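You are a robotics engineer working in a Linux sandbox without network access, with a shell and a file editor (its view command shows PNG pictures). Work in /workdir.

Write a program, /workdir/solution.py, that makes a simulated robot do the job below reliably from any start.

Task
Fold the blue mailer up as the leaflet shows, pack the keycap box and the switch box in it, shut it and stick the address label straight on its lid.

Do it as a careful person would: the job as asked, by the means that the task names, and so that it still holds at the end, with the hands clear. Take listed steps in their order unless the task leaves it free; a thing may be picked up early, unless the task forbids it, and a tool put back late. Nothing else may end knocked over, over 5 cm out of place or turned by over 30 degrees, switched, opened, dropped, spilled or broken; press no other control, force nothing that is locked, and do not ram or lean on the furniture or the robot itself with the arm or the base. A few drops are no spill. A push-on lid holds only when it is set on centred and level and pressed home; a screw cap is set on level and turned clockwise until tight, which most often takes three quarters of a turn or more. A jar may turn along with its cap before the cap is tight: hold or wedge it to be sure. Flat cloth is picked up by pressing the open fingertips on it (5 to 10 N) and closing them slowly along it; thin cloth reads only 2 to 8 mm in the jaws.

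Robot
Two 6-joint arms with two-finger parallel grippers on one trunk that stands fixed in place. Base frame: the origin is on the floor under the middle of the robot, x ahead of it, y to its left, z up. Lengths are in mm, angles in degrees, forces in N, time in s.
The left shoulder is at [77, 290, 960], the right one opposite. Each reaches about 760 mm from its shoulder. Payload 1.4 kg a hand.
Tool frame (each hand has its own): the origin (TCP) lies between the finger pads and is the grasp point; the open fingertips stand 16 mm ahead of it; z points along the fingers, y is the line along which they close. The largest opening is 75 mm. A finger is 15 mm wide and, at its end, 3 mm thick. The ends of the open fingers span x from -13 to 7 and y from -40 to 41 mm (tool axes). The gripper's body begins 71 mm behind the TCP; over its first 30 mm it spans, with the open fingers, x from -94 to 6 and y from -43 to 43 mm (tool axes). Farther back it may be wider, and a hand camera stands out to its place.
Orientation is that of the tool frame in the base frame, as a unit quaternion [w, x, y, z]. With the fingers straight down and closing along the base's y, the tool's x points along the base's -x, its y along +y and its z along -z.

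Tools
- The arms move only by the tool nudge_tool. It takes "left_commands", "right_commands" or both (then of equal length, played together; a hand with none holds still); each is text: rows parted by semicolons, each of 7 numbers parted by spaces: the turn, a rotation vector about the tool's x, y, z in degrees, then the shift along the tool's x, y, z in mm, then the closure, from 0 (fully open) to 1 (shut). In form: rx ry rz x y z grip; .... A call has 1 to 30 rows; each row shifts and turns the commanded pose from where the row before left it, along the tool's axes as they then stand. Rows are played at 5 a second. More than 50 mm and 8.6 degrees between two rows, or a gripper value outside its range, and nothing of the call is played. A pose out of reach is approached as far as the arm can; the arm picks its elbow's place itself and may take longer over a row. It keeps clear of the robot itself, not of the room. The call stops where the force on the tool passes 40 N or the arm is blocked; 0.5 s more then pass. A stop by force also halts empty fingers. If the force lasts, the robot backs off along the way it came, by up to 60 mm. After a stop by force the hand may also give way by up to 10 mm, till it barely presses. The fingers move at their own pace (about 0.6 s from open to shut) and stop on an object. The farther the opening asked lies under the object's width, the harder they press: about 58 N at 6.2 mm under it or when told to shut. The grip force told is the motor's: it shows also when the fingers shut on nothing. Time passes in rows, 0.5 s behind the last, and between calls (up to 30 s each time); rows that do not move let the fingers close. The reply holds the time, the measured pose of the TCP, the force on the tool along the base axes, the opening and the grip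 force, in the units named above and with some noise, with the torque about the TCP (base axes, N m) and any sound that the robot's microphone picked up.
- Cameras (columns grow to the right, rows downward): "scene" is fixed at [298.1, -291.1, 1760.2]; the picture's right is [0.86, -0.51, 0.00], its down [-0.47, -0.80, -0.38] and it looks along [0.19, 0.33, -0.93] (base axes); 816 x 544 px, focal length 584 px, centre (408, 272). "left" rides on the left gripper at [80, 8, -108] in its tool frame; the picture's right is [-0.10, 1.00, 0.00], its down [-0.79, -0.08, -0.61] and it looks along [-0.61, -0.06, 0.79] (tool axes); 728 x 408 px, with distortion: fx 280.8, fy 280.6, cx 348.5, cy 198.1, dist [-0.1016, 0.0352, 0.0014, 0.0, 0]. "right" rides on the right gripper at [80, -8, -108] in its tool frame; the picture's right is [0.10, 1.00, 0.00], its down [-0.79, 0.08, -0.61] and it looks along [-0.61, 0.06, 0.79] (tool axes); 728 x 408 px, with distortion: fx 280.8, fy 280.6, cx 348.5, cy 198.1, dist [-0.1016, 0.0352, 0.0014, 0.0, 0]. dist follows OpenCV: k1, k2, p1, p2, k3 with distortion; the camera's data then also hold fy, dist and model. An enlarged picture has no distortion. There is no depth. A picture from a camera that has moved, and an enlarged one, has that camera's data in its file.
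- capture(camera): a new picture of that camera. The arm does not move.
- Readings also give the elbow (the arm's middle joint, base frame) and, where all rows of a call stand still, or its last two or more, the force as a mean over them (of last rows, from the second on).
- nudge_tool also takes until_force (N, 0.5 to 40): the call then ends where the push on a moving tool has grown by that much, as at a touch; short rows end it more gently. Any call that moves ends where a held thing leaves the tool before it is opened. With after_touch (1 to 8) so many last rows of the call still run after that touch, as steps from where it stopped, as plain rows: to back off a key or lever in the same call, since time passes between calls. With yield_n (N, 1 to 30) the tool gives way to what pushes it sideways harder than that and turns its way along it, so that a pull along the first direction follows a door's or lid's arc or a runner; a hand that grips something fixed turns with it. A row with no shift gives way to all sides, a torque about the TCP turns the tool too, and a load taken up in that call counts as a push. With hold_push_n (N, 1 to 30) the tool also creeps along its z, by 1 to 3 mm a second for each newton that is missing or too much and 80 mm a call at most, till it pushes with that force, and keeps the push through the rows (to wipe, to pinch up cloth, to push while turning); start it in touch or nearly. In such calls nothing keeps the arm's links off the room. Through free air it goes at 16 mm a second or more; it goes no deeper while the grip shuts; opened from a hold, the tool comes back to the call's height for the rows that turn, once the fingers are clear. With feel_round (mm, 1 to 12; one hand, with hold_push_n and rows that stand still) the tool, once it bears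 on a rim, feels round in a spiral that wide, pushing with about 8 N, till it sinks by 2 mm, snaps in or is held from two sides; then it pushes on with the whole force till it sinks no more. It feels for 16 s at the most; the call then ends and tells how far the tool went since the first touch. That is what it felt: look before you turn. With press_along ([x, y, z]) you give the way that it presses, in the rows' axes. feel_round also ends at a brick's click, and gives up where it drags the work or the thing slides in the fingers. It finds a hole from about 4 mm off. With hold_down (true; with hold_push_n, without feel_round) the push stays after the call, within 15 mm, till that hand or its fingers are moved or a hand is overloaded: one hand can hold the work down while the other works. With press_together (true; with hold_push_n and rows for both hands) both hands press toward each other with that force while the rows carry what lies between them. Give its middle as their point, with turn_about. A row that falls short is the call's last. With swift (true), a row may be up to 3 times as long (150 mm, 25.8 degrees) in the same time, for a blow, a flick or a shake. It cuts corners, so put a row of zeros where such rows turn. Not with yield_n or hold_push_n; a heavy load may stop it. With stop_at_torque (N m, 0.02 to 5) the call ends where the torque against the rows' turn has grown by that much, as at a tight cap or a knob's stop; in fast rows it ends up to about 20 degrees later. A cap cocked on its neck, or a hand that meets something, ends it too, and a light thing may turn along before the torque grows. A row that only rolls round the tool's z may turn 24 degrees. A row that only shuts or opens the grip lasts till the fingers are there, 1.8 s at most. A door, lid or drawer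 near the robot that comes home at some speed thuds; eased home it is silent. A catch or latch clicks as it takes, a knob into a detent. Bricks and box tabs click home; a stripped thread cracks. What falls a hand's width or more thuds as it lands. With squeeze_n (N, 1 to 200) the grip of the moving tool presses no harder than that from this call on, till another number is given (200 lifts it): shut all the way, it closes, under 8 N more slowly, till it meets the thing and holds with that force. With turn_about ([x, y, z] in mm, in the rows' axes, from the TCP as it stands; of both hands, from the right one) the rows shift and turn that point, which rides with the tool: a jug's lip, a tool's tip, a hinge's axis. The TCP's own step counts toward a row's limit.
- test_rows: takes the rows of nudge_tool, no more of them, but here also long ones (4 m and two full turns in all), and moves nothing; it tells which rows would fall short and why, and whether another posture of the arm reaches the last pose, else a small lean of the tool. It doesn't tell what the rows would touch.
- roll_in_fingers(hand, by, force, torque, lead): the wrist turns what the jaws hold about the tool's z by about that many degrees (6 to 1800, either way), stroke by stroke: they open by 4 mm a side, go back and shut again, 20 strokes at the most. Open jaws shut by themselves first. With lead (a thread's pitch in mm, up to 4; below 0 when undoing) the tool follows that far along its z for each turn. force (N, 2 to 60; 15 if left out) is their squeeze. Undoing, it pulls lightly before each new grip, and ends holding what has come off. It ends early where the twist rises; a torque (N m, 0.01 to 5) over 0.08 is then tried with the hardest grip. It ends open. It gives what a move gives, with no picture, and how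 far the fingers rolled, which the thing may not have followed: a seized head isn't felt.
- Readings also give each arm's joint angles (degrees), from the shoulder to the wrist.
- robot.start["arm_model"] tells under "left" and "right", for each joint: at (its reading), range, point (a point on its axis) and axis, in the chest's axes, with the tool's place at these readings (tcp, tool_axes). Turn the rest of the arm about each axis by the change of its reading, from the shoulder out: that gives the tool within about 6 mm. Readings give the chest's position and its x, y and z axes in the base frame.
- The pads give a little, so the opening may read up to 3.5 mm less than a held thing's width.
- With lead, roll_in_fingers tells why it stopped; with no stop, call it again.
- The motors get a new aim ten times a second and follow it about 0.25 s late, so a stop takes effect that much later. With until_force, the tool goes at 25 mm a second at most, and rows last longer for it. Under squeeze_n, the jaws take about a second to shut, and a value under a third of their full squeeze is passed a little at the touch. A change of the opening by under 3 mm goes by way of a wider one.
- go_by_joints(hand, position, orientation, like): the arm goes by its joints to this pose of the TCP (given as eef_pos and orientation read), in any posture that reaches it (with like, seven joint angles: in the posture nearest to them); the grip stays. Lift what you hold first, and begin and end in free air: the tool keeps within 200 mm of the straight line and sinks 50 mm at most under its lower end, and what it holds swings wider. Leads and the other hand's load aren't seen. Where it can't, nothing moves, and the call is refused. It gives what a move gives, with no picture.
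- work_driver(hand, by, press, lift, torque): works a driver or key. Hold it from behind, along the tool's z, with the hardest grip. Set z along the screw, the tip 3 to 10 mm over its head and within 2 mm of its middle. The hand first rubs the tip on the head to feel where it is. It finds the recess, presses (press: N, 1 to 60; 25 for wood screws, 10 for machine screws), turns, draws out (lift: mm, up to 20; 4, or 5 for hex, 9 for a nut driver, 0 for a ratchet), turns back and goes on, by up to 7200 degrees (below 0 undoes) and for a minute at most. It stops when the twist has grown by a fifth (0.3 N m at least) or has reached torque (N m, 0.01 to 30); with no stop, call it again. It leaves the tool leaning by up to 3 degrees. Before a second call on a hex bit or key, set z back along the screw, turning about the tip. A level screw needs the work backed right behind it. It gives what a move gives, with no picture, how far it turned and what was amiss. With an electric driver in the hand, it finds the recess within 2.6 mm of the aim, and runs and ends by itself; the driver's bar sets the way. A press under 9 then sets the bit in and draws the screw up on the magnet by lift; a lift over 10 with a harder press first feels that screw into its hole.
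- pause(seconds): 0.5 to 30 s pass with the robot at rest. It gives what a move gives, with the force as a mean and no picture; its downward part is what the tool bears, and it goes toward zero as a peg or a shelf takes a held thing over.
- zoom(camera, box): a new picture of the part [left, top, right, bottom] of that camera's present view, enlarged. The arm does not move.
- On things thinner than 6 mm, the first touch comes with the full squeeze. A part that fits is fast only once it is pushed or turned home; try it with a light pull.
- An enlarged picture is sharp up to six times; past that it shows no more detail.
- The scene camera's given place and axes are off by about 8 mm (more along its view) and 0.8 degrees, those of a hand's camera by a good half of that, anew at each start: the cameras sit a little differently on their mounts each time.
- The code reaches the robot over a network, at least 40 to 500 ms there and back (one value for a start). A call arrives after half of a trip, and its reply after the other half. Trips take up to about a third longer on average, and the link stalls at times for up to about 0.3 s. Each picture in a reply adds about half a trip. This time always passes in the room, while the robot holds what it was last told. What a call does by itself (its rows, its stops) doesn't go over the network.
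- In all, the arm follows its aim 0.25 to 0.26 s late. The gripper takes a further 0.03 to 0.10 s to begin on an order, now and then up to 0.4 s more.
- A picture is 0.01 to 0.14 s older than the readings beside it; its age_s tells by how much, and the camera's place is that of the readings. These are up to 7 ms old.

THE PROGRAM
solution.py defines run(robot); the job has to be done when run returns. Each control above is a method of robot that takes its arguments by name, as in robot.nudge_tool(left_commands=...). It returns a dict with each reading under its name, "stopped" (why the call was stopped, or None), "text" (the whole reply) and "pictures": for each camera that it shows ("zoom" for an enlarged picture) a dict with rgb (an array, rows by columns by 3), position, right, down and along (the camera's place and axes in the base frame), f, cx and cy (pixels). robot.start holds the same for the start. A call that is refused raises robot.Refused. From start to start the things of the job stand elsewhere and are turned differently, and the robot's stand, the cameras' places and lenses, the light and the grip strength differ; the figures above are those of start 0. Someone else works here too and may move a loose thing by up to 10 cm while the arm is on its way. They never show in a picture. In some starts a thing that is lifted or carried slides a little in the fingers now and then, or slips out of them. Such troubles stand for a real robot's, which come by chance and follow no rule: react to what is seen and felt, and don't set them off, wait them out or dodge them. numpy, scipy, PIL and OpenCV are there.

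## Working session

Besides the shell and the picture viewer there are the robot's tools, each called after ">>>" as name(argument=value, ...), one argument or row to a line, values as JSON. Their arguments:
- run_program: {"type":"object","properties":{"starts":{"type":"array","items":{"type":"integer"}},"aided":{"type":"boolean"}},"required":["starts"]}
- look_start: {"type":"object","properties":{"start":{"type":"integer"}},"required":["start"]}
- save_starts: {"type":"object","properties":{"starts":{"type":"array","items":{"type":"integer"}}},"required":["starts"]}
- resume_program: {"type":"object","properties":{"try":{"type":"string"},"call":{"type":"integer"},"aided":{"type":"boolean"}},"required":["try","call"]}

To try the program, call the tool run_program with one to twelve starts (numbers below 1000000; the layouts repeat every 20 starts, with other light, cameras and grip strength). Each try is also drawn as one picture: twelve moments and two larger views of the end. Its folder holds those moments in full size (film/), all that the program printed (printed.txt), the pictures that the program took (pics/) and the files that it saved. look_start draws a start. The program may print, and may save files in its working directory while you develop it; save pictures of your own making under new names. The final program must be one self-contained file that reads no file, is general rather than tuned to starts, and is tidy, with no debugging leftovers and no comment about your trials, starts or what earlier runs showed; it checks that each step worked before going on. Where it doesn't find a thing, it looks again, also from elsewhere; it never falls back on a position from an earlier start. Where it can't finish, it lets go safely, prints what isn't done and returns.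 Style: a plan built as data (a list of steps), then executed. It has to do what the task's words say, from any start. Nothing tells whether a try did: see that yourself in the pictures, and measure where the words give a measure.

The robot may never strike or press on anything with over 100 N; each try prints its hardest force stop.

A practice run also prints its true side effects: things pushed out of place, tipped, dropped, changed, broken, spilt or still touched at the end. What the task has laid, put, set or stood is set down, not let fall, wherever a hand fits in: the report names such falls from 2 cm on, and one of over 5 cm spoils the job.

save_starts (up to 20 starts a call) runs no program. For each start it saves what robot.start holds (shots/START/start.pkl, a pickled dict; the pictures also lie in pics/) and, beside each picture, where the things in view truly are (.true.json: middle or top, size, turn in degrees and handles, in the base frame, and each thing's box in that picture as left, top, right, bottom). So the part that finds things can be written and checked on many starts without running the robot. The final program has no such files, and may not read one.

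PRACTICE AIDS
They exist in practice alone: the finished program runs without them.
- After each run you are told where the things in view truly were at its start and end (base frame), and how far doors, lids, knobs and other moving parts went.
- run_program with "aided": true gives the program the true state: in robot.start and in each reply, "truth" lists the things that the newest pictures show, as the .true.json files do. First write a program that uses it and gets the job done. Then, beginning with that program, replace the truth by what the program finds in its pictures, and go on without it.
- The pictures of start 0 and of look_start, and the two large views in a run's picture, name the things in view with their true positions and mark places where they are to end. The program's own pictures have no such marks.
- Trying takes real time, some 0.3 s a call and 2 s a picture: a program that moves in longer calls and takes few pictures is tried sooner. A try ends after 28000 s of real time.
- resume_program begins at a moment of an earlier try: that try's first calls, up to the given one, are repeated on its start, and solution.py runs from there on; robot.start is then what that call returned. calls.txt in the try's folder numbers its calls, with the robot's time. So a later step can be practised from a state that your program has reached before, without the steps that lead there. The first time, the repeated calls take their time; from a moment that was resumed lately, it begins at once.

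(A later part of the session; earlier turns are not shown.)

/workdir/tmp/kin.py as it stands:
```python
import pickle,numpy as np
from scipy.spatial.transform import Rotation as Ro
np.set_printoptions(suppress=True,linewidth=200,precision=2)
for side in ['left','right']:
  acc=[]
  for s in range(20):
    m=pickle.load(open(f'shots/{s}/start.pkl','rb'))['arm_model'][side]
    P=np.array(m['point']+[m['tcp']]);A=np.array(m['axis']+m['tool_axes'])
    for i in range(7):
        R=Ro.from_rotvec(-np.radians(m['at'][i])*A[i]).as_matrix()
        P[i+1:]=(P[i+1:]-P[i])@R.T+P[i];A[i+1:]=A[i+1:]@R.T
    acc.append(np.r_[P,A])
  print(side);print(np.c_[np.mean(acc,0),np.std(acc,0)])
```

View /workdir/tmp/a.png

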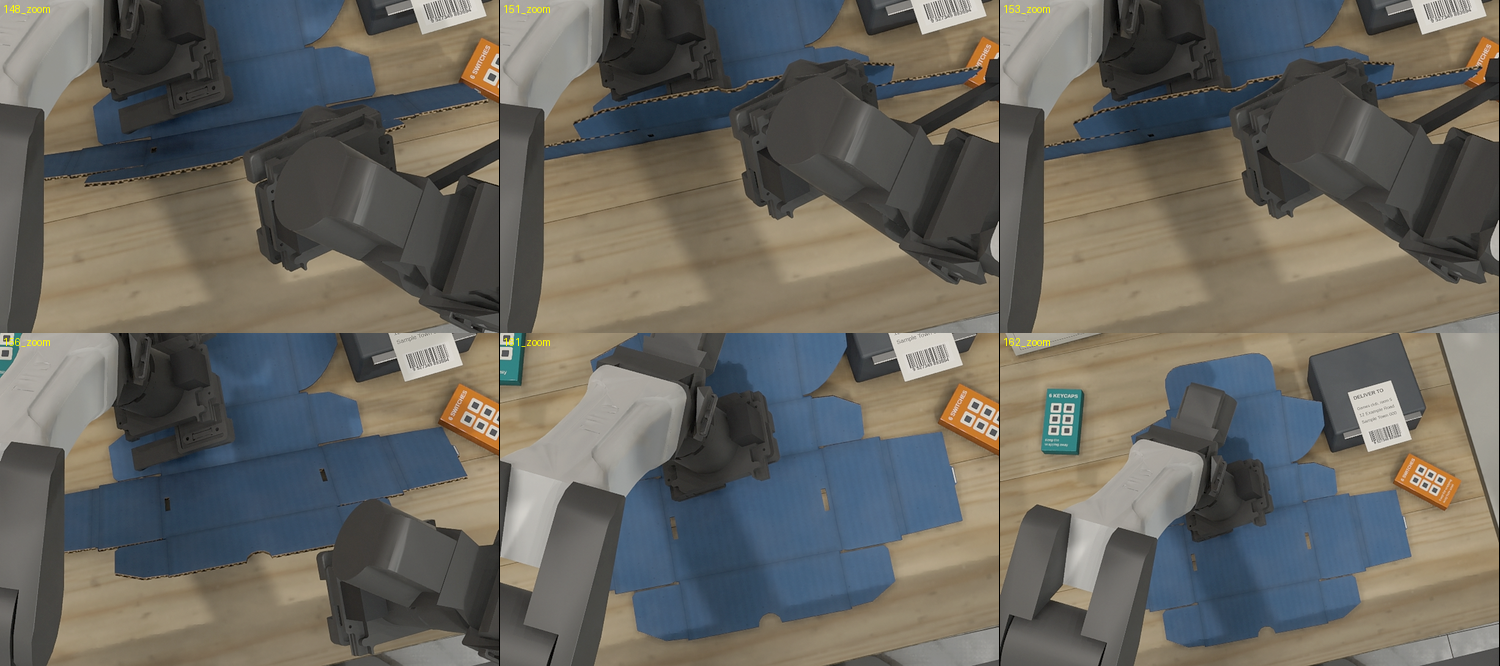

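```bash
cd /workdir && ls && wc -l src/*.py && cat src/kin.py src/model.py
```

```text
__pycache__
last
mk
pics
runs
shots
solution.py
src
start0
tmp
  124 src/belief.py
   48 src/find.py
   45 src/job.py
  110 src/kin.py
   67 src/model.py
  201 src/motion.py
   84 src/room.py
   29 src/strokes.py
  133 src/vision.py
  841 total
import numpy as np
import cv2
from scipy.optimize import least_squares
from scipy.spatial.distance import cdist
from scipy.spatial.transform import Rotation

# ---------------------------------------------------------------- poses

def unit(v):
    v = np.asarray(v, float)
    return v / np.linalg.norm(v)


def rot(rotvec_deg):
    return cv2.Rodrigues(np.radians(np.asarray(rotvec_deg, float)))[0]


def rotvec(R):
    return np.degrees(Rotation.from_matrix(R).as_rotvec())


def pose(R=np.eye(3), p=(0, 0, 0)):
    T = np.eye(4)
    T[:3, :3], T[:3, 3] = R, p
    return T


def inv(T):
    return pose(T[:3, :3].T, -T[:3, :3].T @ T[:3, 3])


def apply(T, points):
    return np.asarray(points, float) @ T[:3, :3].T + T[:3, 3]


def hinge(point, axis, degrees):
    """The turn about a line, as a pose."""
    R = rot(np.asarray(axis, float) * degrees)
    return pose(R, np.asarray(point, float) - R @ point)


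def blend(A, B, s):
    turn = rot(s * rotvec(A[:3, :3].T @ B[:3, :3]))
    return pose(A[:3, :3] @ turn, (1 - s) * A[:3, 3] + s * B[:3, 3])


def wrap(degrees, period=360.0):
    return (degrees + period / 2) % period - period / 2


# ---------------------------------------------------------------- arm kinematics

SIGN = {"left": 1, "right": -1}
OTHER = {"left": "right", "right": "left"}
JOINT_RANGE = np.array([[-148, 173], [-88, 118], [2, 175], [-88, 88], [2, 178], [-118, 118]], float)
CHEST_Z = 960.0


def chain(side):
    """Joint points, joint axes and the tool pose with all six joints at zero."""
    s = SIGN[side]
    points = np.array([[60, 300, 0], [80, 300, 0], [80, 300, 264], [20, 300, 509], [20, 300, 583], [20, 300, 583]], float)
    axes = np.array([[0, 0, -s], [0, 1, 0], [0, 1, 0], [0, 1, 0], [-s, 0, 0], [0, 1, 0]], float)
    tool = pose(np.array([[1, 0, 0], [0, 0, s], [0, -s, 0]], float).T, (64, 133.7 * s, 583 + CHEST_Z))
    return points * (1, s, 1) + (0, 0, CHEST_Z), axes, tool


CHAIN = {side: chain(side) for side in SIGN}


def forward(side, q):
    """The tool pose, the joint points and the joint axes at joint angles q."""
    points, axes, tool = CHAIN[side]
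    T, at, along = np.eye(4), [], []
    for point, axis, angle in zip(points, axes, q):
        at.append(apply(T, point))
        along.append(T[:3, :3] @ axis)
        T = T @ hinge(point, axis, angle)
    return T @ tool, np.array(at), np.array(along)


def inverse(side, T):
    """Joint angles for a tool pose, and the least room to a joint's limit in degrees (below 0: out of reach)."""
    s = SIGN[side]
    x, z = T[:3, 0], T[:3, 2]
    wrist = T[:3, 3] - 44 * x - 166.3 * z - (60, 300 * s, CHEST_Z)
    bearing = np.arctan2(wrist[1], wrist[0])
    out = np.array([np.cos(bearing), np.sin(bearing), 0])
    across = np.array([-out[1], out[0], 0])
    pitch = np.arctan2(z @ out, z[2]) % (2 * np.pi)
    r, h = wrist @ out - 20 - 74 * np.sin(pitch), wrist[2] - 74 * np.cos(pitch)
    upper, fore, kink = 264.0, np.hypot(60, 245), np.arctan2(60, 245)
    cosine = (r * r + h * h - upper ** 2 - fore ** 2) / (2 * upper * fore)
    bend = np.arccos(np.clip(cosine, -1, 1))
    shoulder = np.arctan2(r, h) - np.arctan2(fore * np.sin(bend), upper + fore * np.cos(bend))
    x0 = out * np.cos(pitch) - np.array([0, 0, np.sin(pitch)])
    roll = np.arctan2(np.cross(x0, x) @ z, x0 @ x)
    q = np.degrees([-s * bearing, shoulder, bend + kink, pitch - shoulder - bend - kink,
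                    np.arccos(np.clip(-s * (z @ across), -1, 1)), -s * roll])
    stretch = np.degrees(bend) - 12 if cosine < 1 else -12 - 100 * (cosine - 1)
    return q, min(stretch, (q - JOINT_RANGE[:, 0]).min(), (JOINT_RANGE[:, 1] - q).min())


def read_pose(reply, side):
    w, x, y, z = reply[side + "_orientation"]
    return pose(Rotation.from_quat([x, y, z, w]).as_matrix(), reply[side + "_eef_pos"])


def read_joints(reply, side):
    return np.delete(np.array(reply[side + "_joint angles"], float), 2)


# ---------------------------------------------------------------- the mailer's cut
# Mailer frame: origin in the middle of the floor panel, x to the right, y to the back, z up.

CARD = 2.9


def both_halves(right_half):
    return right_half + [(-x, y) for x, y in right_half[::-1]]


def make_panels():
    """name: (parent, hinge point, hinge axis, outline), all as in the flat blank."""
    notch = [(10.5 * np.sin(a), -107.1 + 10.5 * np.cos(a)) for a in np.radians([12, 38, 64, 90])]
    corner = [(43.2 + 21 * np.cos(a), 233.7 + 21 * np.sin(a)) for a in np.radians([0, 22.5, 45, 67.5, 90])]
    panels = {
        "floor": (None, None, None, both_halves([(80.25, -50.5), (80.25, 50.5)])),
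        "front": ("floor", (0, -50.5, 0), (-1, 0, 0), both_halves(notch + [(76.85, -107.1), (76.85, -50.5)])),
        "back": ("floor", (0, 50.5, 0), (1, 0, 0), both_halves([(76.85, 50.5), (76.85, 107.3)])),
        "lid": ("back", (0, 107.3, 0), (1, 0, 0), both_halves([(69.3, 107.3), (69.3, 204.7)])),
        "tuck": ("lid", (0, 204.7, 0), (1, 0, 0), both_halves([(64.2, 204.7)] + corner)),
    }
    ear = [(76.85, 53.4), (118.6, 53.4), (122.6, 57.5), (122.6, 88.6), (97.5, 103.2), (76.85, 104.4)]
    sided = {
        "front ear": ("front", 76.85, [(x, -y) for x, y in ear[::-1]]),
        "back ear": ("back", 76.85, ear),
        "wing": ("lid", 69.1, [(69.1, 109.5), (76.8, 110.6), (82.4, 113.1), (91.5, 119.2), (100, 127.5),
                               (110.3, 140.5), (116, 150.4), (116, 180.9), (69.1, 197.8)]),
        "outer": ("floor", 80.25, [(80.25, -50.5), (85, -51.9), (137.3, -51.9), (137.3, 51.9), (85, 51.9), (80.25, 50.5)]),
        "top": ("outer", 137.3, [(137.3, -47.7), (144.05, -47.7), (144.05, 47.7), (137.3, 47.7)]),
        "inner": ("top", 144.05, [(144.05, -47.7), (197.9, -44.5), (197.9, -10.3), (200.9, -7.7),
                                  (200.9, 7.7), (197.9, 10.3), (197.9, 44.5), (144.05, 47.7)]),
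    }
    for side, s in (("left", -1), ("right", 1)):
        for name, (parent, x, outline) in sided.items():
            parent = f"{side} {parent}" if parent in sided else parent
            panels[f"{side} {name}"] = (parent, (s * x, 0, 0), (0, -s, 0), [(s * u, v) for u, v in outline[::s]])
    return panels


PANELS = make_panels()
SLOTS = [[(s * x, y) for x, y in [(71, -10.8), (71, 10.8), (75.8, 10.8), (75.8, -10.8)][::s]] for s in (-1, 1)]


def panel_poses(angles):
    """For each panel, the pose that takes its flat points to their folded place."""
    poses = {}
    for name, (parent, point, axis, _) in PANELS.items():
        poses[name] = poses[parent] @ hinge(point, axis, angles.get(name, 0.0)) if parent else np.eye(4)
    return poses


def edge_samples(outlines, step=5.0):
    """Points on the upper and lower edges of anticlockwise outlines, and the edges' directions."""
    points, tangents = [], []
    for outline in outlines:
        for a, b in zip(np.array(outline), np.roll(outline, -1, axis=0)):
            count = max(1, round(np.linalg.norm(b - a) / step))
            for s in (np.arange(count) + 0.5) / count:
                for z in (-CARD / 2, CARD / 2):
                    points.append([*(a + s * (b - a)), z])
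                    tangents.append([*unit(b - a), 0])
    return np.array(points), np.array(tangents)


EDGES = {name: edge_samples([panel[3]]) for name, panel in PANELS.items()}
```

```bash
cd /workdir && cat src/vision.py src/find.py src/belief.py
```

```text
# ---------------------------------------------------------------- pictures

class View:
    """A picture with its lens; points are given in the camera's own frame."""

    def __init__(self, picture):
        self.rgb = np.asarray(picture["rgb"], np.float32)
        self.told = pose(Rotation.from_matrix(np.c_[picture["right"], picture["down"], picture["along"]]).as_matrix(),
                         picture["position"])
        self.focal = np.array([picture["f"], picture.get("fy", picture["f"])])
        self.centre = np.array([picture["cx"], picture["cy"]]) - 0.5
        self.dist = np.asarray(picture.get("dist", np.zeros(5)), float)
        self.size = np.array(self.rgb.shape[1::-1])

    def project(self, points):
        points = np.asarray(points, float)
        xy = np.clip(points[..., :2] / np.maximum(points[..., 2:], 1.0), -3, 3)
        x, y = xy[..., 0], xy[..., 1]
        k1, k2, p1, p2, k3 = self.dist
        r2 = np.minimum(x * x + y * y, 3.5)
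        radial = 1 + r2 * (k1 + r2 * (k2 + r2 * k3))
        bent = np.stack([x * radial + 2 * p1 * x * y + p2 * (r2 + 2 * x * x),
                         y * radial + 2 * p2 * x * y + p1 * (r2 + 2 * y * y)], -1)
        return bent * self.focal + self.centre

    def holds(self, pixels, margin=2):
        return ((pixels > margin) & (pixels < self.size - 1 - margin)).all(-1)

    def sample(self, pixels, image=None):
        pixels = pixels.astype(np.float32)
        return cv2.remap(self.rgb if image is None else image, pixels[..., 0], pixels[..., 1], cv2.INTER_LINEAR)


def chroma(rgb):
    """Logarithms of blue over red and of blue over green."""
    logs = np.log(rgb + 4.0)
    return logs[..., 2] - logs[..., 0], logs[..., 2] - logs[..., 1]


def is_blue(rgb):
    over_red, over_green = chroma(rgb)
    return (over_red > 0.42) & (over_green > 0.17)


def is_wood(rgb):
    over_red, over_green = chroma(rgb)
    return (over_red < -0.2) & (over_red > -1.1) & (over_green < -0.13)


def outline_points(view, T, angles, parts):
    """The model's edge samples that lie on its silhouette: panels' indices, pixels and outward normals."""
    poses = {name: T @ P for name, P in panel_poses(angles).items()}
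    mask = np.zeros(view.size[::-1], np.uint8)
    pixels = {name: view.project(apply(poses[name], EDGES[name][0])) for name in PANELS}
    for ring in pixels.values():
        for face in (ring[::2], ring[1::2], (ring[::2] + ring[1::2]) / 2):
            cv2.fillPoly(mask, [np.round(face * 8).astype(np.int32)], 255, shift=3)
    chosen, places, normals = {}, [], []
    for name in parts:
        points, tangents = EDGES[name]
        here = pixels[name]
        along = view.project(apply(poses[name], points + tangents)) - here
        normal = along[:, ::-1] * (1, -1) / np.maximum(np.linalg.norm(along, axis=1, keepdims=True), 1e-6)
        ahead, behind = (view.sample(here[:, None] + normal[:, None] * np.array([[2.0], [3.5], [5.0]]) * s, mask).max(1) > 60
                         for s in (1, -1))
        normal[ahead] *= -1
        twin = here.reshape(-1, 2, 2)[:, ::-1].reshape(-1, 2)
        keep = (ahead != behind) & (((here - twin) * normal).sum(1) >= 0) & view.holds(here)
        chosen[name] = np.flatnonzero(keep)
        places.append(here[keep])
        normals.append(normal[keep])
    return chosen, np.concatenate(places), np.concatenate(normals)


def find_edges(view, pixels, normals, reach):
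    """How far along each normal the nearest step from blue card to the table lies; nan where there is none."""
    steps = np.arange(-reach - 4, reach + 4.1, 0.5)
    line = view.sample(pixels[:, None] + steps[:, None] * normals[:, None])
    blue, wood, red = is_blue(line), is_wood(line), line[..., 0]
    count = len(steps) - 16
    part = lambda values, shift: values[:, 8 + shift:8 + shift + count]
    slope = lambda shift: part(red, shift + 2) - part(red, shift - 2)
    low, mid, high = slope(-1), slope(0), slope(1)
    good = ((part(blue, -8) | part(blue, -5)) & (part(wood, 8) | part(wood, 5)) & (mid >= low) & (mid > high)
            & (mid > 0.3 * (part(red, 7) - part(red, -7))) & (mid > 8))
    shifts = steps[8:8 + count] + 0.25 * (high - low) / np.maximum(2 * mid - low - high, 1e-3)
    best = np.where(good, np.abs(shifts), np.inf).argmin(1)
    rows = np.arange(len(pixels))
    return np.where(good[rows, best], shifts[rows, best], np.nan)


def fit_outline(views, model, sigma, parts=tuple(PANELS), reaches=(40, 25, 14, 8, 4, 3), start=None):
    """Fit parameters with zero-mean priors of spread sigma, so that the model's silhouette meets the pictures'.

    model(x) gives the mailer's pose in each camera and the creases' angles.
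    Returns x, its covariance, and for each panel how many of its silhouette points fit and how many there are.
    """
    sigma = np.asarray(sigma, float)
    x = np.zeros(len(sigma)) if start is None else np.array(start, float)
    for reach in reaches:
        cameras, angles = model(x)
        marks = []
        for view, T in zip(views, cameras):
            chosen, pixels, normals = outline_points(view, T, angles, parts)
            shifts = find_edges(view, pixels, normals, reach) if len(pixels) else np.zeros(0)
            marks.append((chosen, pixels + shifts[:, None] * normals, normals))

        def misses(x):
            cameras, angles = model(x)
            poses, out = panel_poses(angles), []
            for view, T, (chosen, targets, normals) in zip(views, cameras, marks):
                points = np.concatenate([apply(T @ poses[name], EDGES[name][0][i]) for name, i in chosen.items()])
                out.append(((view.project(points) - targets) * normals).sum(1))
            return np.nan_to_num(np.concatenate(out), nan=1e3)

        miss = misses(x)
        J = np.stack([(misses(x + 0.01 * e) - miss) / 0.01 for e in np.eye(len(x))], 1)
        dx = np.zeros(len(x))
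        for scale in np.array([1, 0.6, 0.4, 0.3, 0.25, 0.25]) * reach:
            weight = 1 / (1 + ((miss + J @ dx) / scale) ** 2) ** 2 / (2 * scale) ** 2
            H = J.T @ (J * weight[:, None]) + np.diag(sigma ** -2)
            dx = -np.linalg.solve(H, J.T @ (weight * miss) + x / sigma ** 2)
        x = x + dx
    fits = np.abs(misses(x)) < 1.5
    owner = np.array([name for chosen, _, _ in marks for name, i in chosen.items() for _ in i], str)
    return x, np.linalg.inv(H), {name: (int(fits[owner == name].sum()), int((owner == name).sum())) for name in parts}


def twist(x):
    """A small pose from a shift and a rotation vector."""
    return pose(rot(x[3:6]), x[:3])


def plan_view(view, camera, z, centre, half, cell):
    """The picture redrawn on the level plane z: the image (rows along x, columns along y) and its points."""
    x, y = np.meshgrid(*(np.arange(c - h, c + h, cell) for c, h in zip(centre, half)), indexing="ij")
    points = np.stack([x, y, np.full_like(x, z)], -1)
    local = apply(inv(camera), points)
    pixels = view.project(local)
    pixels[local[..., 2] < 0.45 * np.linalg.norm(local, axis=-1)] = -10
    return view.sample(pixels), points


def find_blank(view, camera):
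    """Search the table for the flat blank: its x, y and yaw, and how well it matches (1 is perfect)."""
    cell, size = 5.0, 59
    image, points = plan_view(view, camera, TABLE_Z + CARD, (420.0, 0.0), (600, 620), cell)
    evidence = is_blue(image).astype(np.float32) - is_wood(image)
    best = (-1, None)
    for yaw in range(-180, 180, 3):
        shape = np.zeros((2 * size + 1, 2 * size + 1), np.float32)
        for panel in PANELS.values():
            outline = np.array(panel[3]) @ rot((0, 0, yaw))[:2, :2].T / cell + size
            cv2.fillPoly(shape, [np.round(outline[:, ::-1]).astype(np.int32)], 1.0)
        shape = 2 * shape - cv2.dilate(shape, np.ones((7, 7)))
        match = cv2.matchTemplate(evidence, shape / np.abs(shape).sum(), cv2.TM_CCORR)
        row, column = np.unravel_index(match.argmax(), match.shape)
        best = max(best, (match.max(), (*points[row + size, column + size, :2], yaw)))
    return np.array(best[1]), best[0]


def find_fingertip(view, near, up):
    """The pixel of a dark fingertip's apex in front of blue card, near a guess; None if it isn't plain."""
    scale = view.focal[0] / 150
    across = np.array([-up[1], up[0]])
    along, aside = np.arange(-22, 14, 0.1), np.arange(-18, 18, 0.1)
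    pixels = near + scale * (along[:, None, None] * up + aside[None, :, None] * across)
    patch = cv2.GaussianBlur(view.sample(pixels), (0, 0), 1.5)
    blueness = patch[..., 2] - patch[..., 0]
    finger = chroma(patch)[0] < 0.62 * np.median(chroma(patch[-100:])[0])
    _, blobs = cv2.connectedComponents(cv2.morphologyEx(finger.astype(np.uint8), cv2.MORPH_OPEN, np.ones((7, 7))))
    roots = blobs[0][blobs[0] > 0]
    if not len(roots) or np.median(blueness[-100:]) < 15:
        return None
    rows, columns = np.nonzero(blobs == np.bincount(roots).argmax())
    end = rows > rows.max() - 15
    if rows.max() > len(along) - 10 or np.ptp(columns[end]) > 50:
        return None
    return pixels[rows.max(), int(round(columns[end].mean()))]


# ---------------------------------------------------------------- what is known of the robot and the mailer

TABLE_Z = 740.0
CREASES = [name for name in PANELS if name != "floor"]
LINK_MASSES = (1.2, 0.9, 0.45, 0.4, 0.6)


def gravity_torque(side, q):
    T, at, along = forward(side, q)
    places = np.array([(at[1] + at[2]) / 2, (at[2] + at[3]) / 2, (at[3] + at[4]) / 2, at[4], apply(T, (-44, 0, -90))])
    weights = np.outer(LINK_MASSES, (0, 0, -9.81e-3))
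    return np.array([0.0] + [np.cross(places[j - 1:] - at[j], weights[j - 1:]).sum(0) @ along[j] for j in range(1, 6)])


class Belief:
    """A Kalman filter over the errors of the arms and cameras, the mailer's place and its creases' angles."""

    def __init__(self):
        blocks = {"scene": ([0] * 6, [9, 9, 12, 0.8, 0.8, 0.8]), "mailer": ([0] * 3, [30, 30, 6])}
        blocks.update({name: ([0], [0.05]) for name in CREASES + ["tipped"]})
        for side in SIGN:
            blocks[side + " offset"] = ([0] * 6, [1.2, 1.2, 1.2, 2, 2, 2])
            blocks[side + " sag"] = ([0, 0.05, 0.25, 0.2, 0, 0], [0.01, 0.1, 0.2, 0.5, 0.5, 0.01])
            blocks[side + " base"] = ([0] * 6, [5, 5, 4, 0.4, 0.4, 0.1])
            blocks[side + " mount"] = ([0] * 6, [4, 4, 6, 0.4, 0.4, 0.4])
        ends = np.cumsum([len(mean) for mean, _ in blocks.values()])
        self.index = {name: np.arange(end - len(blocks[name][0]), end) for name, end in zip(blocks, ends)}
        self.x = np.concatenate([mean for mean, _ in blocks.values()]).astype(float)
        self.P = np.diag(np.concatenate([spread for _, spread in blocks.values()]) ** 2)

    def get(self, name, x=None):
        return (self.x if x is None else x)[self.index[name]]

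    def expect(self, name, mean, spread):
        """Forget what was known of a block and put this guess in its place."""
        i = self.index[name]
        self.x[i] = mean
        self.P[i, :] = self.P[:, i] = 0
        self.P[i, i] = np.square(spread)

    def loosen(self, name, spread):
        i = self.index[name]
        self.P[i, i] += np.square(spread)

    def spread(self, name):
        return np.sqrt(self.P[self.index[name], self.index[name]])

    def frame(self, x=None):
        """The pose of the mailer's floor when it lies on the table."""
        px, py, yaw = self.get("mailer", x)
        return pose(rot((0, 0, yaw)), (px, py, TABLE_Z + CARD / 2))

    def mailer(self, x=None):
        """The pose of the floor, which may be tipped up about its back edge."""
        return self.frame(x) @ hinge(*PANELS["back"][1:3], -self.get("tipped", x)[0])

    def angles(self, x=None):
        return {name: self.get(name, x)[0] for name in CREASES}

    def base(self, side, x=None):
        foot = pose(p=CHAIN[side][0][0])
        return foot @ twist(self.get(side + " base", x)) @ inv(foot)

    def bend(self, side, torque, x=None):
        return self.get(side + " offset", x) + self.get(side + " sag", x) * torque

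    def tool(self, side, q, x=None, torque=None):
        """The true tool pose at the joint readings q."""
        torque = gravity_torque(side, q) if torque is None else torque
        return self.base(side, x) @ forward(side, q + self.bend(side, torque, x))[0]

    def joints(self, side, T):
        """The joint readings at which the tool truly is at T."""
        q = inverse(side, inv(self.base(side)) @ T)[0]
        return q - self.bend(side, gravity_torque(side, q))

    def camera(self, name, view, q=None):
        """A function from the state to the true pose of the camera that took a picture."""
        if name == "scene":
            return lambda x=None: view.told @ twist(self.get("scene", x))
        mount, torque = inv(forward(name, q)[0]) @ view.told, gravity_torque(name, q)
        return lambda x=None: self.tool(name, q, x, torque) @ mount @ twist(self.get(name + " mount", x))

    def jacobian(self, measure):
        here = measure(self.x)
        return np.stack([(measure(self.x + 0.01 * e) - here) / 0.01 for e in np.eye(len(self.x))], 1)

    def observe(self, miss, noise):
        """Take in that miss(state) is zero but for noise."""
        H = self.jacobian(miss)
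        gain = self.P @ H.T @ np.linalg.inv(H @ self.P @ H.T + np.eye(len(H)) * noise ** 2)
        self.x = self.x - gain @ miss(self.x)
        self.P = self.P - gain @ H @ self.P

    def see_mailer(self, name, view, q=None, parts=tuple(PANELS), least=25):
        """Fit the mailer to a picture and take the fit in if enough of its outline was found."""
        camera = self.camera(name, view, q)
        T = inv(camera()) @ self.mailer()
        creases = np.concatenate([self.index[crease] for crease in CREASES])

        def measure(x):
            D = inv(T) @ inv(camera(x)) @ self.mailer(x)
            return np.r_[D[:3, 3], rotvec(D[:3, :3]), (x - self.x)[creases]]

        H = self.jacobian(measure)
        play = [0.2] * 3 + [0.1] * 3 if name == "scene" else [0.6] * 3 + [0.2] * 3
        S = H @ self.P @ H.T + np.diag(np.square(play + [0.02] * len(CREASES)))
        L = np.linalg.cholesky(S)

        def model(u):
            y = L @ u
            return [T @ twist(y)], dict(zip(CREASES, self.x[creases] + y[6:]))

        doubt = 2.5 * np.sqrt(np.diag(S)).max() * view.focal[0] / np.linalg.norm(T[:3, 3])
        reaches = [reach for reach in (60, 45, 32, 22, 14, 8) if reach < 1.5 * doubt] + [5, 3]
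        u, cov, score = fit_outline([view], model, np.ones(len(S)), parts, reaches)
        if sum(found for found, _ in score.values()) >= least:
            gain = self.P @ H.T @ np.linalg.inv(S)
            self.x = self.x + gain @ L @ u
            self.P = self.P - gain @ (S - L @ cov @ L.T) @ gain.T
            self.P = (self.P + self.P.T) / 2
        return score
```

```bash
cd /workdir && cat src/room.py src/motion.py src/strokes.py src/job.py
```

```text
# ---------------------------------------------------------------- keeping clear

class Block:
    """A box-shaped thing: the pose of its middle and its size."""

    def __init__(self, T, size):
        self.T, self.size = T, np.asarray(size, float)

    def distance(self, points):
        beyond = np.abs(apply(inv(self.T), points)) - self.size / 2
        return np.linalg.norm(np.maximum(beyond, 0), axis=-1) + np.minimum(beyond.max(-1), 0)


TABLE = Block(pose(p=(500, 0, TABLE_Z - 100)), (2000, 2000, 200))
TRUNK = [Block(pose(p=(0, 0, 840)), (322, 800, 120)), Block(pose(p=(-40, 0, 1300)), (90, 90, 900))]


def panel_blocks(T, angles):
    blocks = []
    for name, P in panel_poses(angles).items():
        low, high = np.min(PANELS[name][3], 0), np.max(PANELS[name][3], 0)
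        blocks.append(Block(T @ P @ pose(p=(*(low + high) / 2, 0)), (*(high - low), CARD)))
    return blocks


def make_hand():
    """Balls that fill the hand: x, y, z, radius, and the way they move as the jaws open."""
    finger = [(2, -6, 2, 2), (10, -14, 2, 3), (19, -22, 2.5, 4), (28, -30, 3.3, 4), (37, -38, 5, 4), (47, -47, 7.5, 4), (64, -88, 11.5, 5)]
    balls = [(x, s * r, 16 - back, r, s) for back, end, r, count in finger for x in np.linspace(end + r, 6 - r, count) for s in (-1, 1)]
    balls += [(x, y, z, 14, 0) for x in (-82, -57, -31, -6) for y in (-31, 0, 31) for z in (-72, -90)]
    balls += [(x, 0, -104, 10, 0) for x in (20, 40, 60)] + [(81, 0, -109, 21, 0)] + [(-44, 0, z, 31, 0) for z in (-115, -140, -166)]
    return np.array(balls, float)


HAND = make_hand()
RADII = np.r_[HAND[:, 3], 54, 37, 34, [35] * 7]


def arm_balls(side, q, opening):
    """The middles of the balls that fill a hand, its wrist and its forearm."""
    T, at, along = forward(side, q)
    fore, out = unit(at[3] - at[2]), along[4] * SIGN[side]
    hand_balls = apply(T, HAND[:, :3] + np.outer(HAND[:, 4], (0, opening / 2, 0)))
    wrist = [at[3], at[4] + 61 * out, at[3] + 0.18 * (at[4] - at[3]) + 36 * out]
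    return np.r_[hand_balls, wrist, at[3] + np.outer(np.arange(40, 221, 30), 0.14 * np.cross(fore, along[2]) - fore)]


def clearance(balls, blocks, other=None):
    """The least gap from an arm's balls to the blocks and to the other arm's balls."""
    gaps = [(block.distance(balls) - RADII).min(-1) for block in blocks]
    if other is not None:
        gaps.append(((cdist(balls.reshape(-1, 3), other) - RADII).min(-1).reshape(balls.shape[:-1]) - RADII).min(-1) - 10)
    return np.min(gaps, 0)


def route(side, start, end, openings, blocks, other):
    """Joint angles to pass on a clear way from start to end; None if no such way is found."""
    gap = lambda q: min(clearance(arm_balls(side, q, opening), blocks, other) for opening in openings)
    least = min(gap(start), gap(end), 18) - 3

    def clear(a, b):
        shares = np.linspace(0, 1, int(np.abs(b - a).max() / 2.5) + 2)
        ways = ([arm_balls(side, a + s * (b - a), opening) for s in part for opening in openings] for part in (shares[::4], shares))
        return all(clearance(np.array(way), blocks, other).min() > least for way in ways)

    if clear(start, end):
        return [end]
    random = np.random.default_rng(0)
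    trees = [[start]], [[end]]
    for attempt in range(400):
        grown, far = trees[attempt % 2], trees[1 - attempt % 2]
        branch, spread = grown[random.integers(len(grown))], min(25 + attempt, 90)
        T = blend(forward(side, branch[-1])[0], forward(side, far[0][0])[0], max(0, random.uniform(-0.5, 0.6)))
        shift = spread * (random.normal(size=3) * 0.8 + (-0.2, 0.5 * SIGN[side], 0.9))
        q, margin = inverse(side, pose(p=shift) @ T @ pose(rot(random.normal(size=3) * spread / 8)))
        if margin < 5 or gap(q) < least + 8 or not clear(branch[-1], q):
            continue
        grown.append(branch + [q])
        for meeting in sorted(far, key=lambda way: np.abs(way[-1] - q).max() + 15 * len(way))[:3]:
            if clear(q, meeting[-1]):
                return (grown[-1] + meeting[::-1])[::1 - 2 * (attempt % 2)][1:]
    return None


# ---------------------------------------------------------------- moving the arms

STIFFNESS = np.radians([80, 80, 80, 10, 10, 10])    # N m per degree of lag
JAWS = 75.0
TIP = np.array([0.5, 0, 16.0])


class Trouble(Exception):
    """A step didn't come out as it should."""


class Aim:
    """A true tool pose, the opening of the jaws and the force that the fingertips are to put on the world."""

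    def __init__(self, T, opening=0.0, force=(0, 0, 0)):
        self.T, self.opening, self.force = T, opening, np.asarray(force, float)

    def toward(self, other, s):
        return Aim(blend(self.T, other.T, s), (1 - s) * self.opening + s * other.opening,
                   (1 - s) * self.force + s * other.force)

    def but(self, shift=(0, 0, 0), opening=None, force=(0, 0, 0)):
        return Aim(pose(p=shift) @ self.T, self.opening if opening is None else opening, force)


class Arm:
    """One arm's last reading, last aim and the pose that its motors were last told."""

    def __init__(self, side, reply):
        self.side = side
        self.read(reply)
        self.aim = Aim(read_pose(reply, side), self.opening)
        self.halt(reply)

    def halt(self, reply):
        """After a stop, the motors are told to stay where the arm is."""
        self.told, self.aim = read_pose(reply, self.side), self.aim.but()
        self.wanted, self.sense, self.trim = self.q, np.zeros(6), np.zeros(6)

    def read(self, reply):
        self.q = inverse(self.side, read_pose(reply, self.side))[0]
        self.opening = reply[self.side + "_grip_width"]

    def row(self, aim, q):
        """The next row, led ahead of the joint readings q by what friction and the aim's force will take."""
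        T, at, along = forward(self.side, q)
        self.sense = np.clip(self.sense + (q - self.wanted) / 0.12, -1, 1)
        friction = np.array([0.25, 0.2, 0.5, 0.5, 0.53, 0.47]) + (0, 0.06, 0, 0, 0, 0) * np.abs(gravity_torque(self.side, q))
        torque = np.cross(along, apply(T, TIP) - at) @ aim.force / 1000
        lead = q + self.sense * friction + self.trim + torque / STIFFNESS
        told = forward(self.side, np.clip(lead, JOINT_RANGE[:, 0] + (3, 3, 22, 3, 3, 3), JOINT_RANGE[:, 1] - 3))[0]
        step = inv(self.told) @ told
        self.told, self.aim, self.wanted = told, aim, q
        return [*rotvec(step[:3, :3]), *step[:3, 3], np.clip(1 - aim.opening / JAWS, 0, 1)]


class Body:
    """Both arms, moved along true poses."""

    def __init__(self, robot):
        self.robot, self.belief = robot, Belief()
        self.arms = {side: Arm(side, robot.start) for side in SIGN}
        self.lenses = {name: View(picture) for name, picture in robot.start["pictures"].items()}
        self.mounts = {side: inv(self.arms[side].told) @ self.lenses[side].told for side in SIGN}
        self.heard = ""

    def tool(self, side):
        return self.belief.tool(side, self.arms[side].q)

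    def take(self, reply):
        for arm in self.arms.values():
            arm.read(reply)
        self.heard += " ".join(line for line in reply["text"].splitlines() if "sound" in line or "click" in line)
        self.reply = reply

    def reset(self, side, T):
        """Go to a pose as it is read, which also makes the motors' aim known."""
        arm = self.arms[side]
        x, y, z, w = Rotation.from_matrix(T[:3, :3]).as_quat()
        self.take(self.robot.go_by_joints(hand=side, position=T[:3, 3].tolist(), orientation=[w, x, y, z]))
        arm.told, arm.wanted, arm.sense = T, inverse(side, T)[0], np.zeros(6)
        arm.aim = Aim(self.belief.tool(side, arm.wanted), arm.aim.opening)

    def steps(self, side, aims, speed, by_joints):
        """The aims and joint readings, one for each row, along a way."""
        arm, out = self.arms[side], []
        last = Aim(self.belief.tool(side, arm.wanted), arm.aim.opening, arm.aim.force)
        last_q = arm.wanted
        for aim in aims:
            q = self.belief.joints(side, aim.T)
            D = inv(last.T) @ aim.T
            effort = max(np.linalg.norm(D[:3, 3]), 4 * np.linalg.norm(rotvec(D[:3, :3])), 4 * np.abs(q - last_q).max())
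            count = int(max(effort / (0.2 * speed), np.linalg.norm(aim.force - last.force) / 5,
                            abs(aim.opening - last.opening) / min(25, 0.4 * speed))) + 1
            for s in np.arange(1, count + 1) / count:
                between = last.toward(aim, s)
                out.append((between, last_q + s * (q - last_q) if by_joints else self.belief.joints(side, between.T)))
            last, last_q = aim, q
        return out

    def play(self, steps, **options):
        count = max(map(len, steps.values()))
        for first in range(0, count, 30):
            rows = {side: np.array([self.arms[side].row(*way[min(i, len(way) - 1)]) for i in range(first, min(count, first + 30))])
                    for side, way in steps.items()}
            every = np.concatenate(list(rows.values()))
            swift = np.linalg.norm(every[:, :3], axis=1).max() > 8.5 or np.linalg.norm(every[:, 3:6], axis=1).max() > 49
            commands = {side + "_commands": "; ".join(" ".join(f"{v:.4f}" for v in row) for row in table)
                        for side, table in rows.items()}
            reply = self.robot.nudge_tool(swift=bool(swift), **commands, **options)
            self.take(reply)
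            if reply["stopped"] or "short by" in reply["text"]:
                for side in steps:
                    self.arms[side].halt(reply)
                raise Trouble(f"the arm was stopped ({reply['stopped'] or 'out of reach'})")

    def move(self, ways, speed=150.0, by_joints=False, **options):
        """Take each named hand through its list of aims, both at once."""
        self.play({side: self.steps(side, aims, speed, by_joints) for side, aims in ways.items()}, **options)

    def balls(self, side, aim=None):
        aim = aim or self.arms[side].aim
        return arm_balls(side, inverse(side, aim.T)[0], aim.opening)

    def travel(self, side, aim, blocks, speed=300.0):
        """Take a hand to an aim through free air, round the blocks and the other arm."""
        now = self.arms[side].aim
        way = route(side, inverse(side, now.T)[0], inverse(side, aim.T)[0], {now.opening, aim.opening},
                    [TABLE] + TRUNK + blocks, self.balls(OTHER[side]))
        if way is None:
            raise Trouble(f"there is no clear way for the {side} hand")
        stops = [Aim(forward(side, q)[0], aim.opening) for q in way[:-1] for _ in range(2)]
        self.move({side: stops + [aim]}, speed, by_joints=True)

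    def settle(self, side, within=1.0):
        """Take out what friction has left between a free hand and its aim."""
        arm = self.arms[side]
        q = self.belief.joints(side, arm.aim.T)
        for _ in range(3):
            if np.linalg.norm(apply(self.tool(side), TIP) - apply(arm.aim.T, TIP)) < within:
                break
            short = np.sign(q - arm.q) == np.sign(arm.sense)
            arm.trim = np.clip(np.where(short, arm.trim + (q - arm.q), 0), -1, 1)
            arm.wanted = arm.q
            self.play({side: [(arm.aim, q)]})
        arm.trim = np.zeros(6)

    def picture(self, name, points=None):
        """A new picture; with points, enlarged to just hold them."""
        if points is None:
            return View(self.robot.capture(camera=name)["pictures"][name])
        lens = self.lenses[name]
        camera = self.belief.camera(name, lens)() if name == "scene" else self.tool(name) @ self.mounts[name]
        pixels = lens.project(apply(inv(camera), points))
        half = lens.size / 2 * np.clip((np.ptp(pixels, axis=0) / lens.size).max(), 1 / 6, 1)
        middle = np.clip((pixels.min(0) + pixels.max(0)) / 2, half, lens.size - half)
        box = [int(round(v)) for v in (*(middle - half), *(middle + half))]
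        return View(self.robot.zoom(camera=name, box=box)["pictures"]["zoom"])

    def camera(self, name, view):
        return self.belief.camera(name, view, None if name == "scene" else self.arms[name].q)()

    def look(self, name, parts=tuple(PANELS), margin=25):
        """Update the belief from a picture of the mailer; gives the fit's score."""
        if name != "scene":
            return self.belief.see_mailer(name, self.picture(name), self.arms[name].q, parts)
        poses = panel_poses(self.belief.angles())
        points = np.concatenate([apply(self.belief.mailer() @ poses[part], EDGES[part][0][::8]) for part in PANELS])
        points = np.concatenate([points + shift for shift in np.r_[np.eye(3), -np.eye(3)] * margin])
        return self.belief.see_mailer(name, self.picture(name, points), None, parts)

    def see_fingertips(self, side):
        """Learn how the hand's camera sits from where it sees the open fingertips, with the blank behind them."""
        arm, mount = self.arms[side], self.mounts[side]
        frame = [(x, y, z) for x, z in ((20, 25), (-5, -15)) for y in (-58, 58)]
        view = self.picture(side, apply(self.tool(side), frame))
        tips = np.array([(5.6, s * (arm.opening / 2 + 1.0), 15.7) for s in (-1, 1)])
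        guesses, behind = (view.project(apply(inv(mount), tips - (0, 0, back))) for back in (0, 20))
        found = [find_fingertip(view, guess, unit(guess - root)) for guess, root in zip(guesses, behind)]
        if any(tip is None for tip in found):
            return False
        self.belief.observe(lambda x: (view.project(apply(inv(mount @ twist(self.belief.get(side + " mount", x))), tips))
                                       - found).ravel(), 0.15 * view.focal[0] / 150)
        return True


def facing(z, x):
    """The tool's axes with the fingers along z and the camera as near toward x as can be."""
    z = unit(z)
    x = unit(np.asarray(x, float) - z * (z @ x))
    return np.c_[x, np.cross(z, x), z]


def tip_at(point, R, tip=TIP):
    return pose(R, np.asarray(point, float) - R @ tip)


def parked(side):
    return pose(facing((0, 0, -1), (-1, -0.6 * SIGN[side], 0)), (250, 430 * SIGN[side], 1010))


# ---------------------------------------------------------------- strokes, in the mailer's frame
# They are written for the mailer's right half; hand() mirrors them for the left one.

def sin(degrees):
    return np.sin(np.radians(degrees))


def cos(degrees):
    return np.cos(np.radians(degrees))


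def hand(side, point, stance, opening=0.0, finger=0, force=(0, 0, 0)):
    """The aim that puts a fingertip on a point.

    stance: where the camera points (0 to the front, 90 outward), the tilt toward finger +1, the lean toward the camera.
    """
    azimuth, tilt, lean = stance
    mirror = np.array([-SIGN[side], 1, 1])
    camera, across, up = np.array([[sin(azimuth), -cos(azimuth), 0], [cos(azimuth), sin(azimuth), 0], [0, 0, 1]])
    tilted, closing = up * cos(tilt) + across * sin(tilt), across * cos(tilt) - up * sin(tilt)
    R = facing(-(tilted * cos(lean) + camera * sin(lean)) * mirror, (camera * cos(lean) - tilted * sin(lean)) * mirror)
    return Aim(tip_at((point - closing * finger * opening / 2) * mirror, R), opening, force * mirror)


def on(panel, u, v, angles, off=0.0):
    """Where a point of the flat blank comes to lie; off is its distance from the panel's middle, toward the outer face."""
    return apply(panel_poses(angles)[panel], (u, v, -off))


# ---------------------------------------------------------------- working at the mailer

class Bench(Body):
    """The robot at its table: moves that are given in the mailer's frame and keep clear of what stands there."""

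    def __init__(self, robot):
        super().__init__(robot)
        self.things = {}

    def placed(self, aim, frame=None):
        frame = self.belief.frame() if frame is None else frame
        return Aim(frame @ aim.T, aim.opening, frame[:3, :3] @ aim.force)

    def blocks(self):
        return list(self.things.values()) + panel_blocks(self.belief.mailer(), self.belief.angles())

    def margin(self, side, aims, partner=None, frame=None):
        """How much room (mm or degrees) a stroke has to the arm's limits, the things and the other hand's aim."""
        other = partner and self.balls(OTHER[side], self.placed(partner, frame))
        aims = [self.placed(aim, frame) for aim in aims]
        gaps = clearance(np.array([self.balls(side, aim) for aim in aims]), TRUNK + list(self.things.values()), other)
        return min(gaps.min(), min(inverse(side, aim.T)[1] for aim in aims) - 4)

    def reach(self, side, aim):
        self.travel(side, self.placed(aim), self.blocks())

    def stroke(self, side, aims, speed=80.0):
        self.move({side: [self.placed(aim) for aim in aims]}, speed)

    def hold(self, side, aim, force=14.0, above=25.0):
        """Press on the card; aim puts the fingertips on its upper face."""
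        self.reach(side, aim.but((0, 0, above)))
        self.stroke(side, [aim.but((0, 0, 8)), aim.but((0, 0, 1.5)), aim.but((0, 0, 1.5), force=(0, 0, -force))])

    def release(self, side, above=25.0):
        aim = self.arms[side].aim
        self.move({side: [aim.but(), aim.but((0, 0, above))]})

    def park(self, side):
        self.travel(side, Aim(parked(side), self.arms[side].aim.opening), self.blocks())

    def wait(self, seconds):
        self.take(self.robot.pause(seconds=seconds))
```

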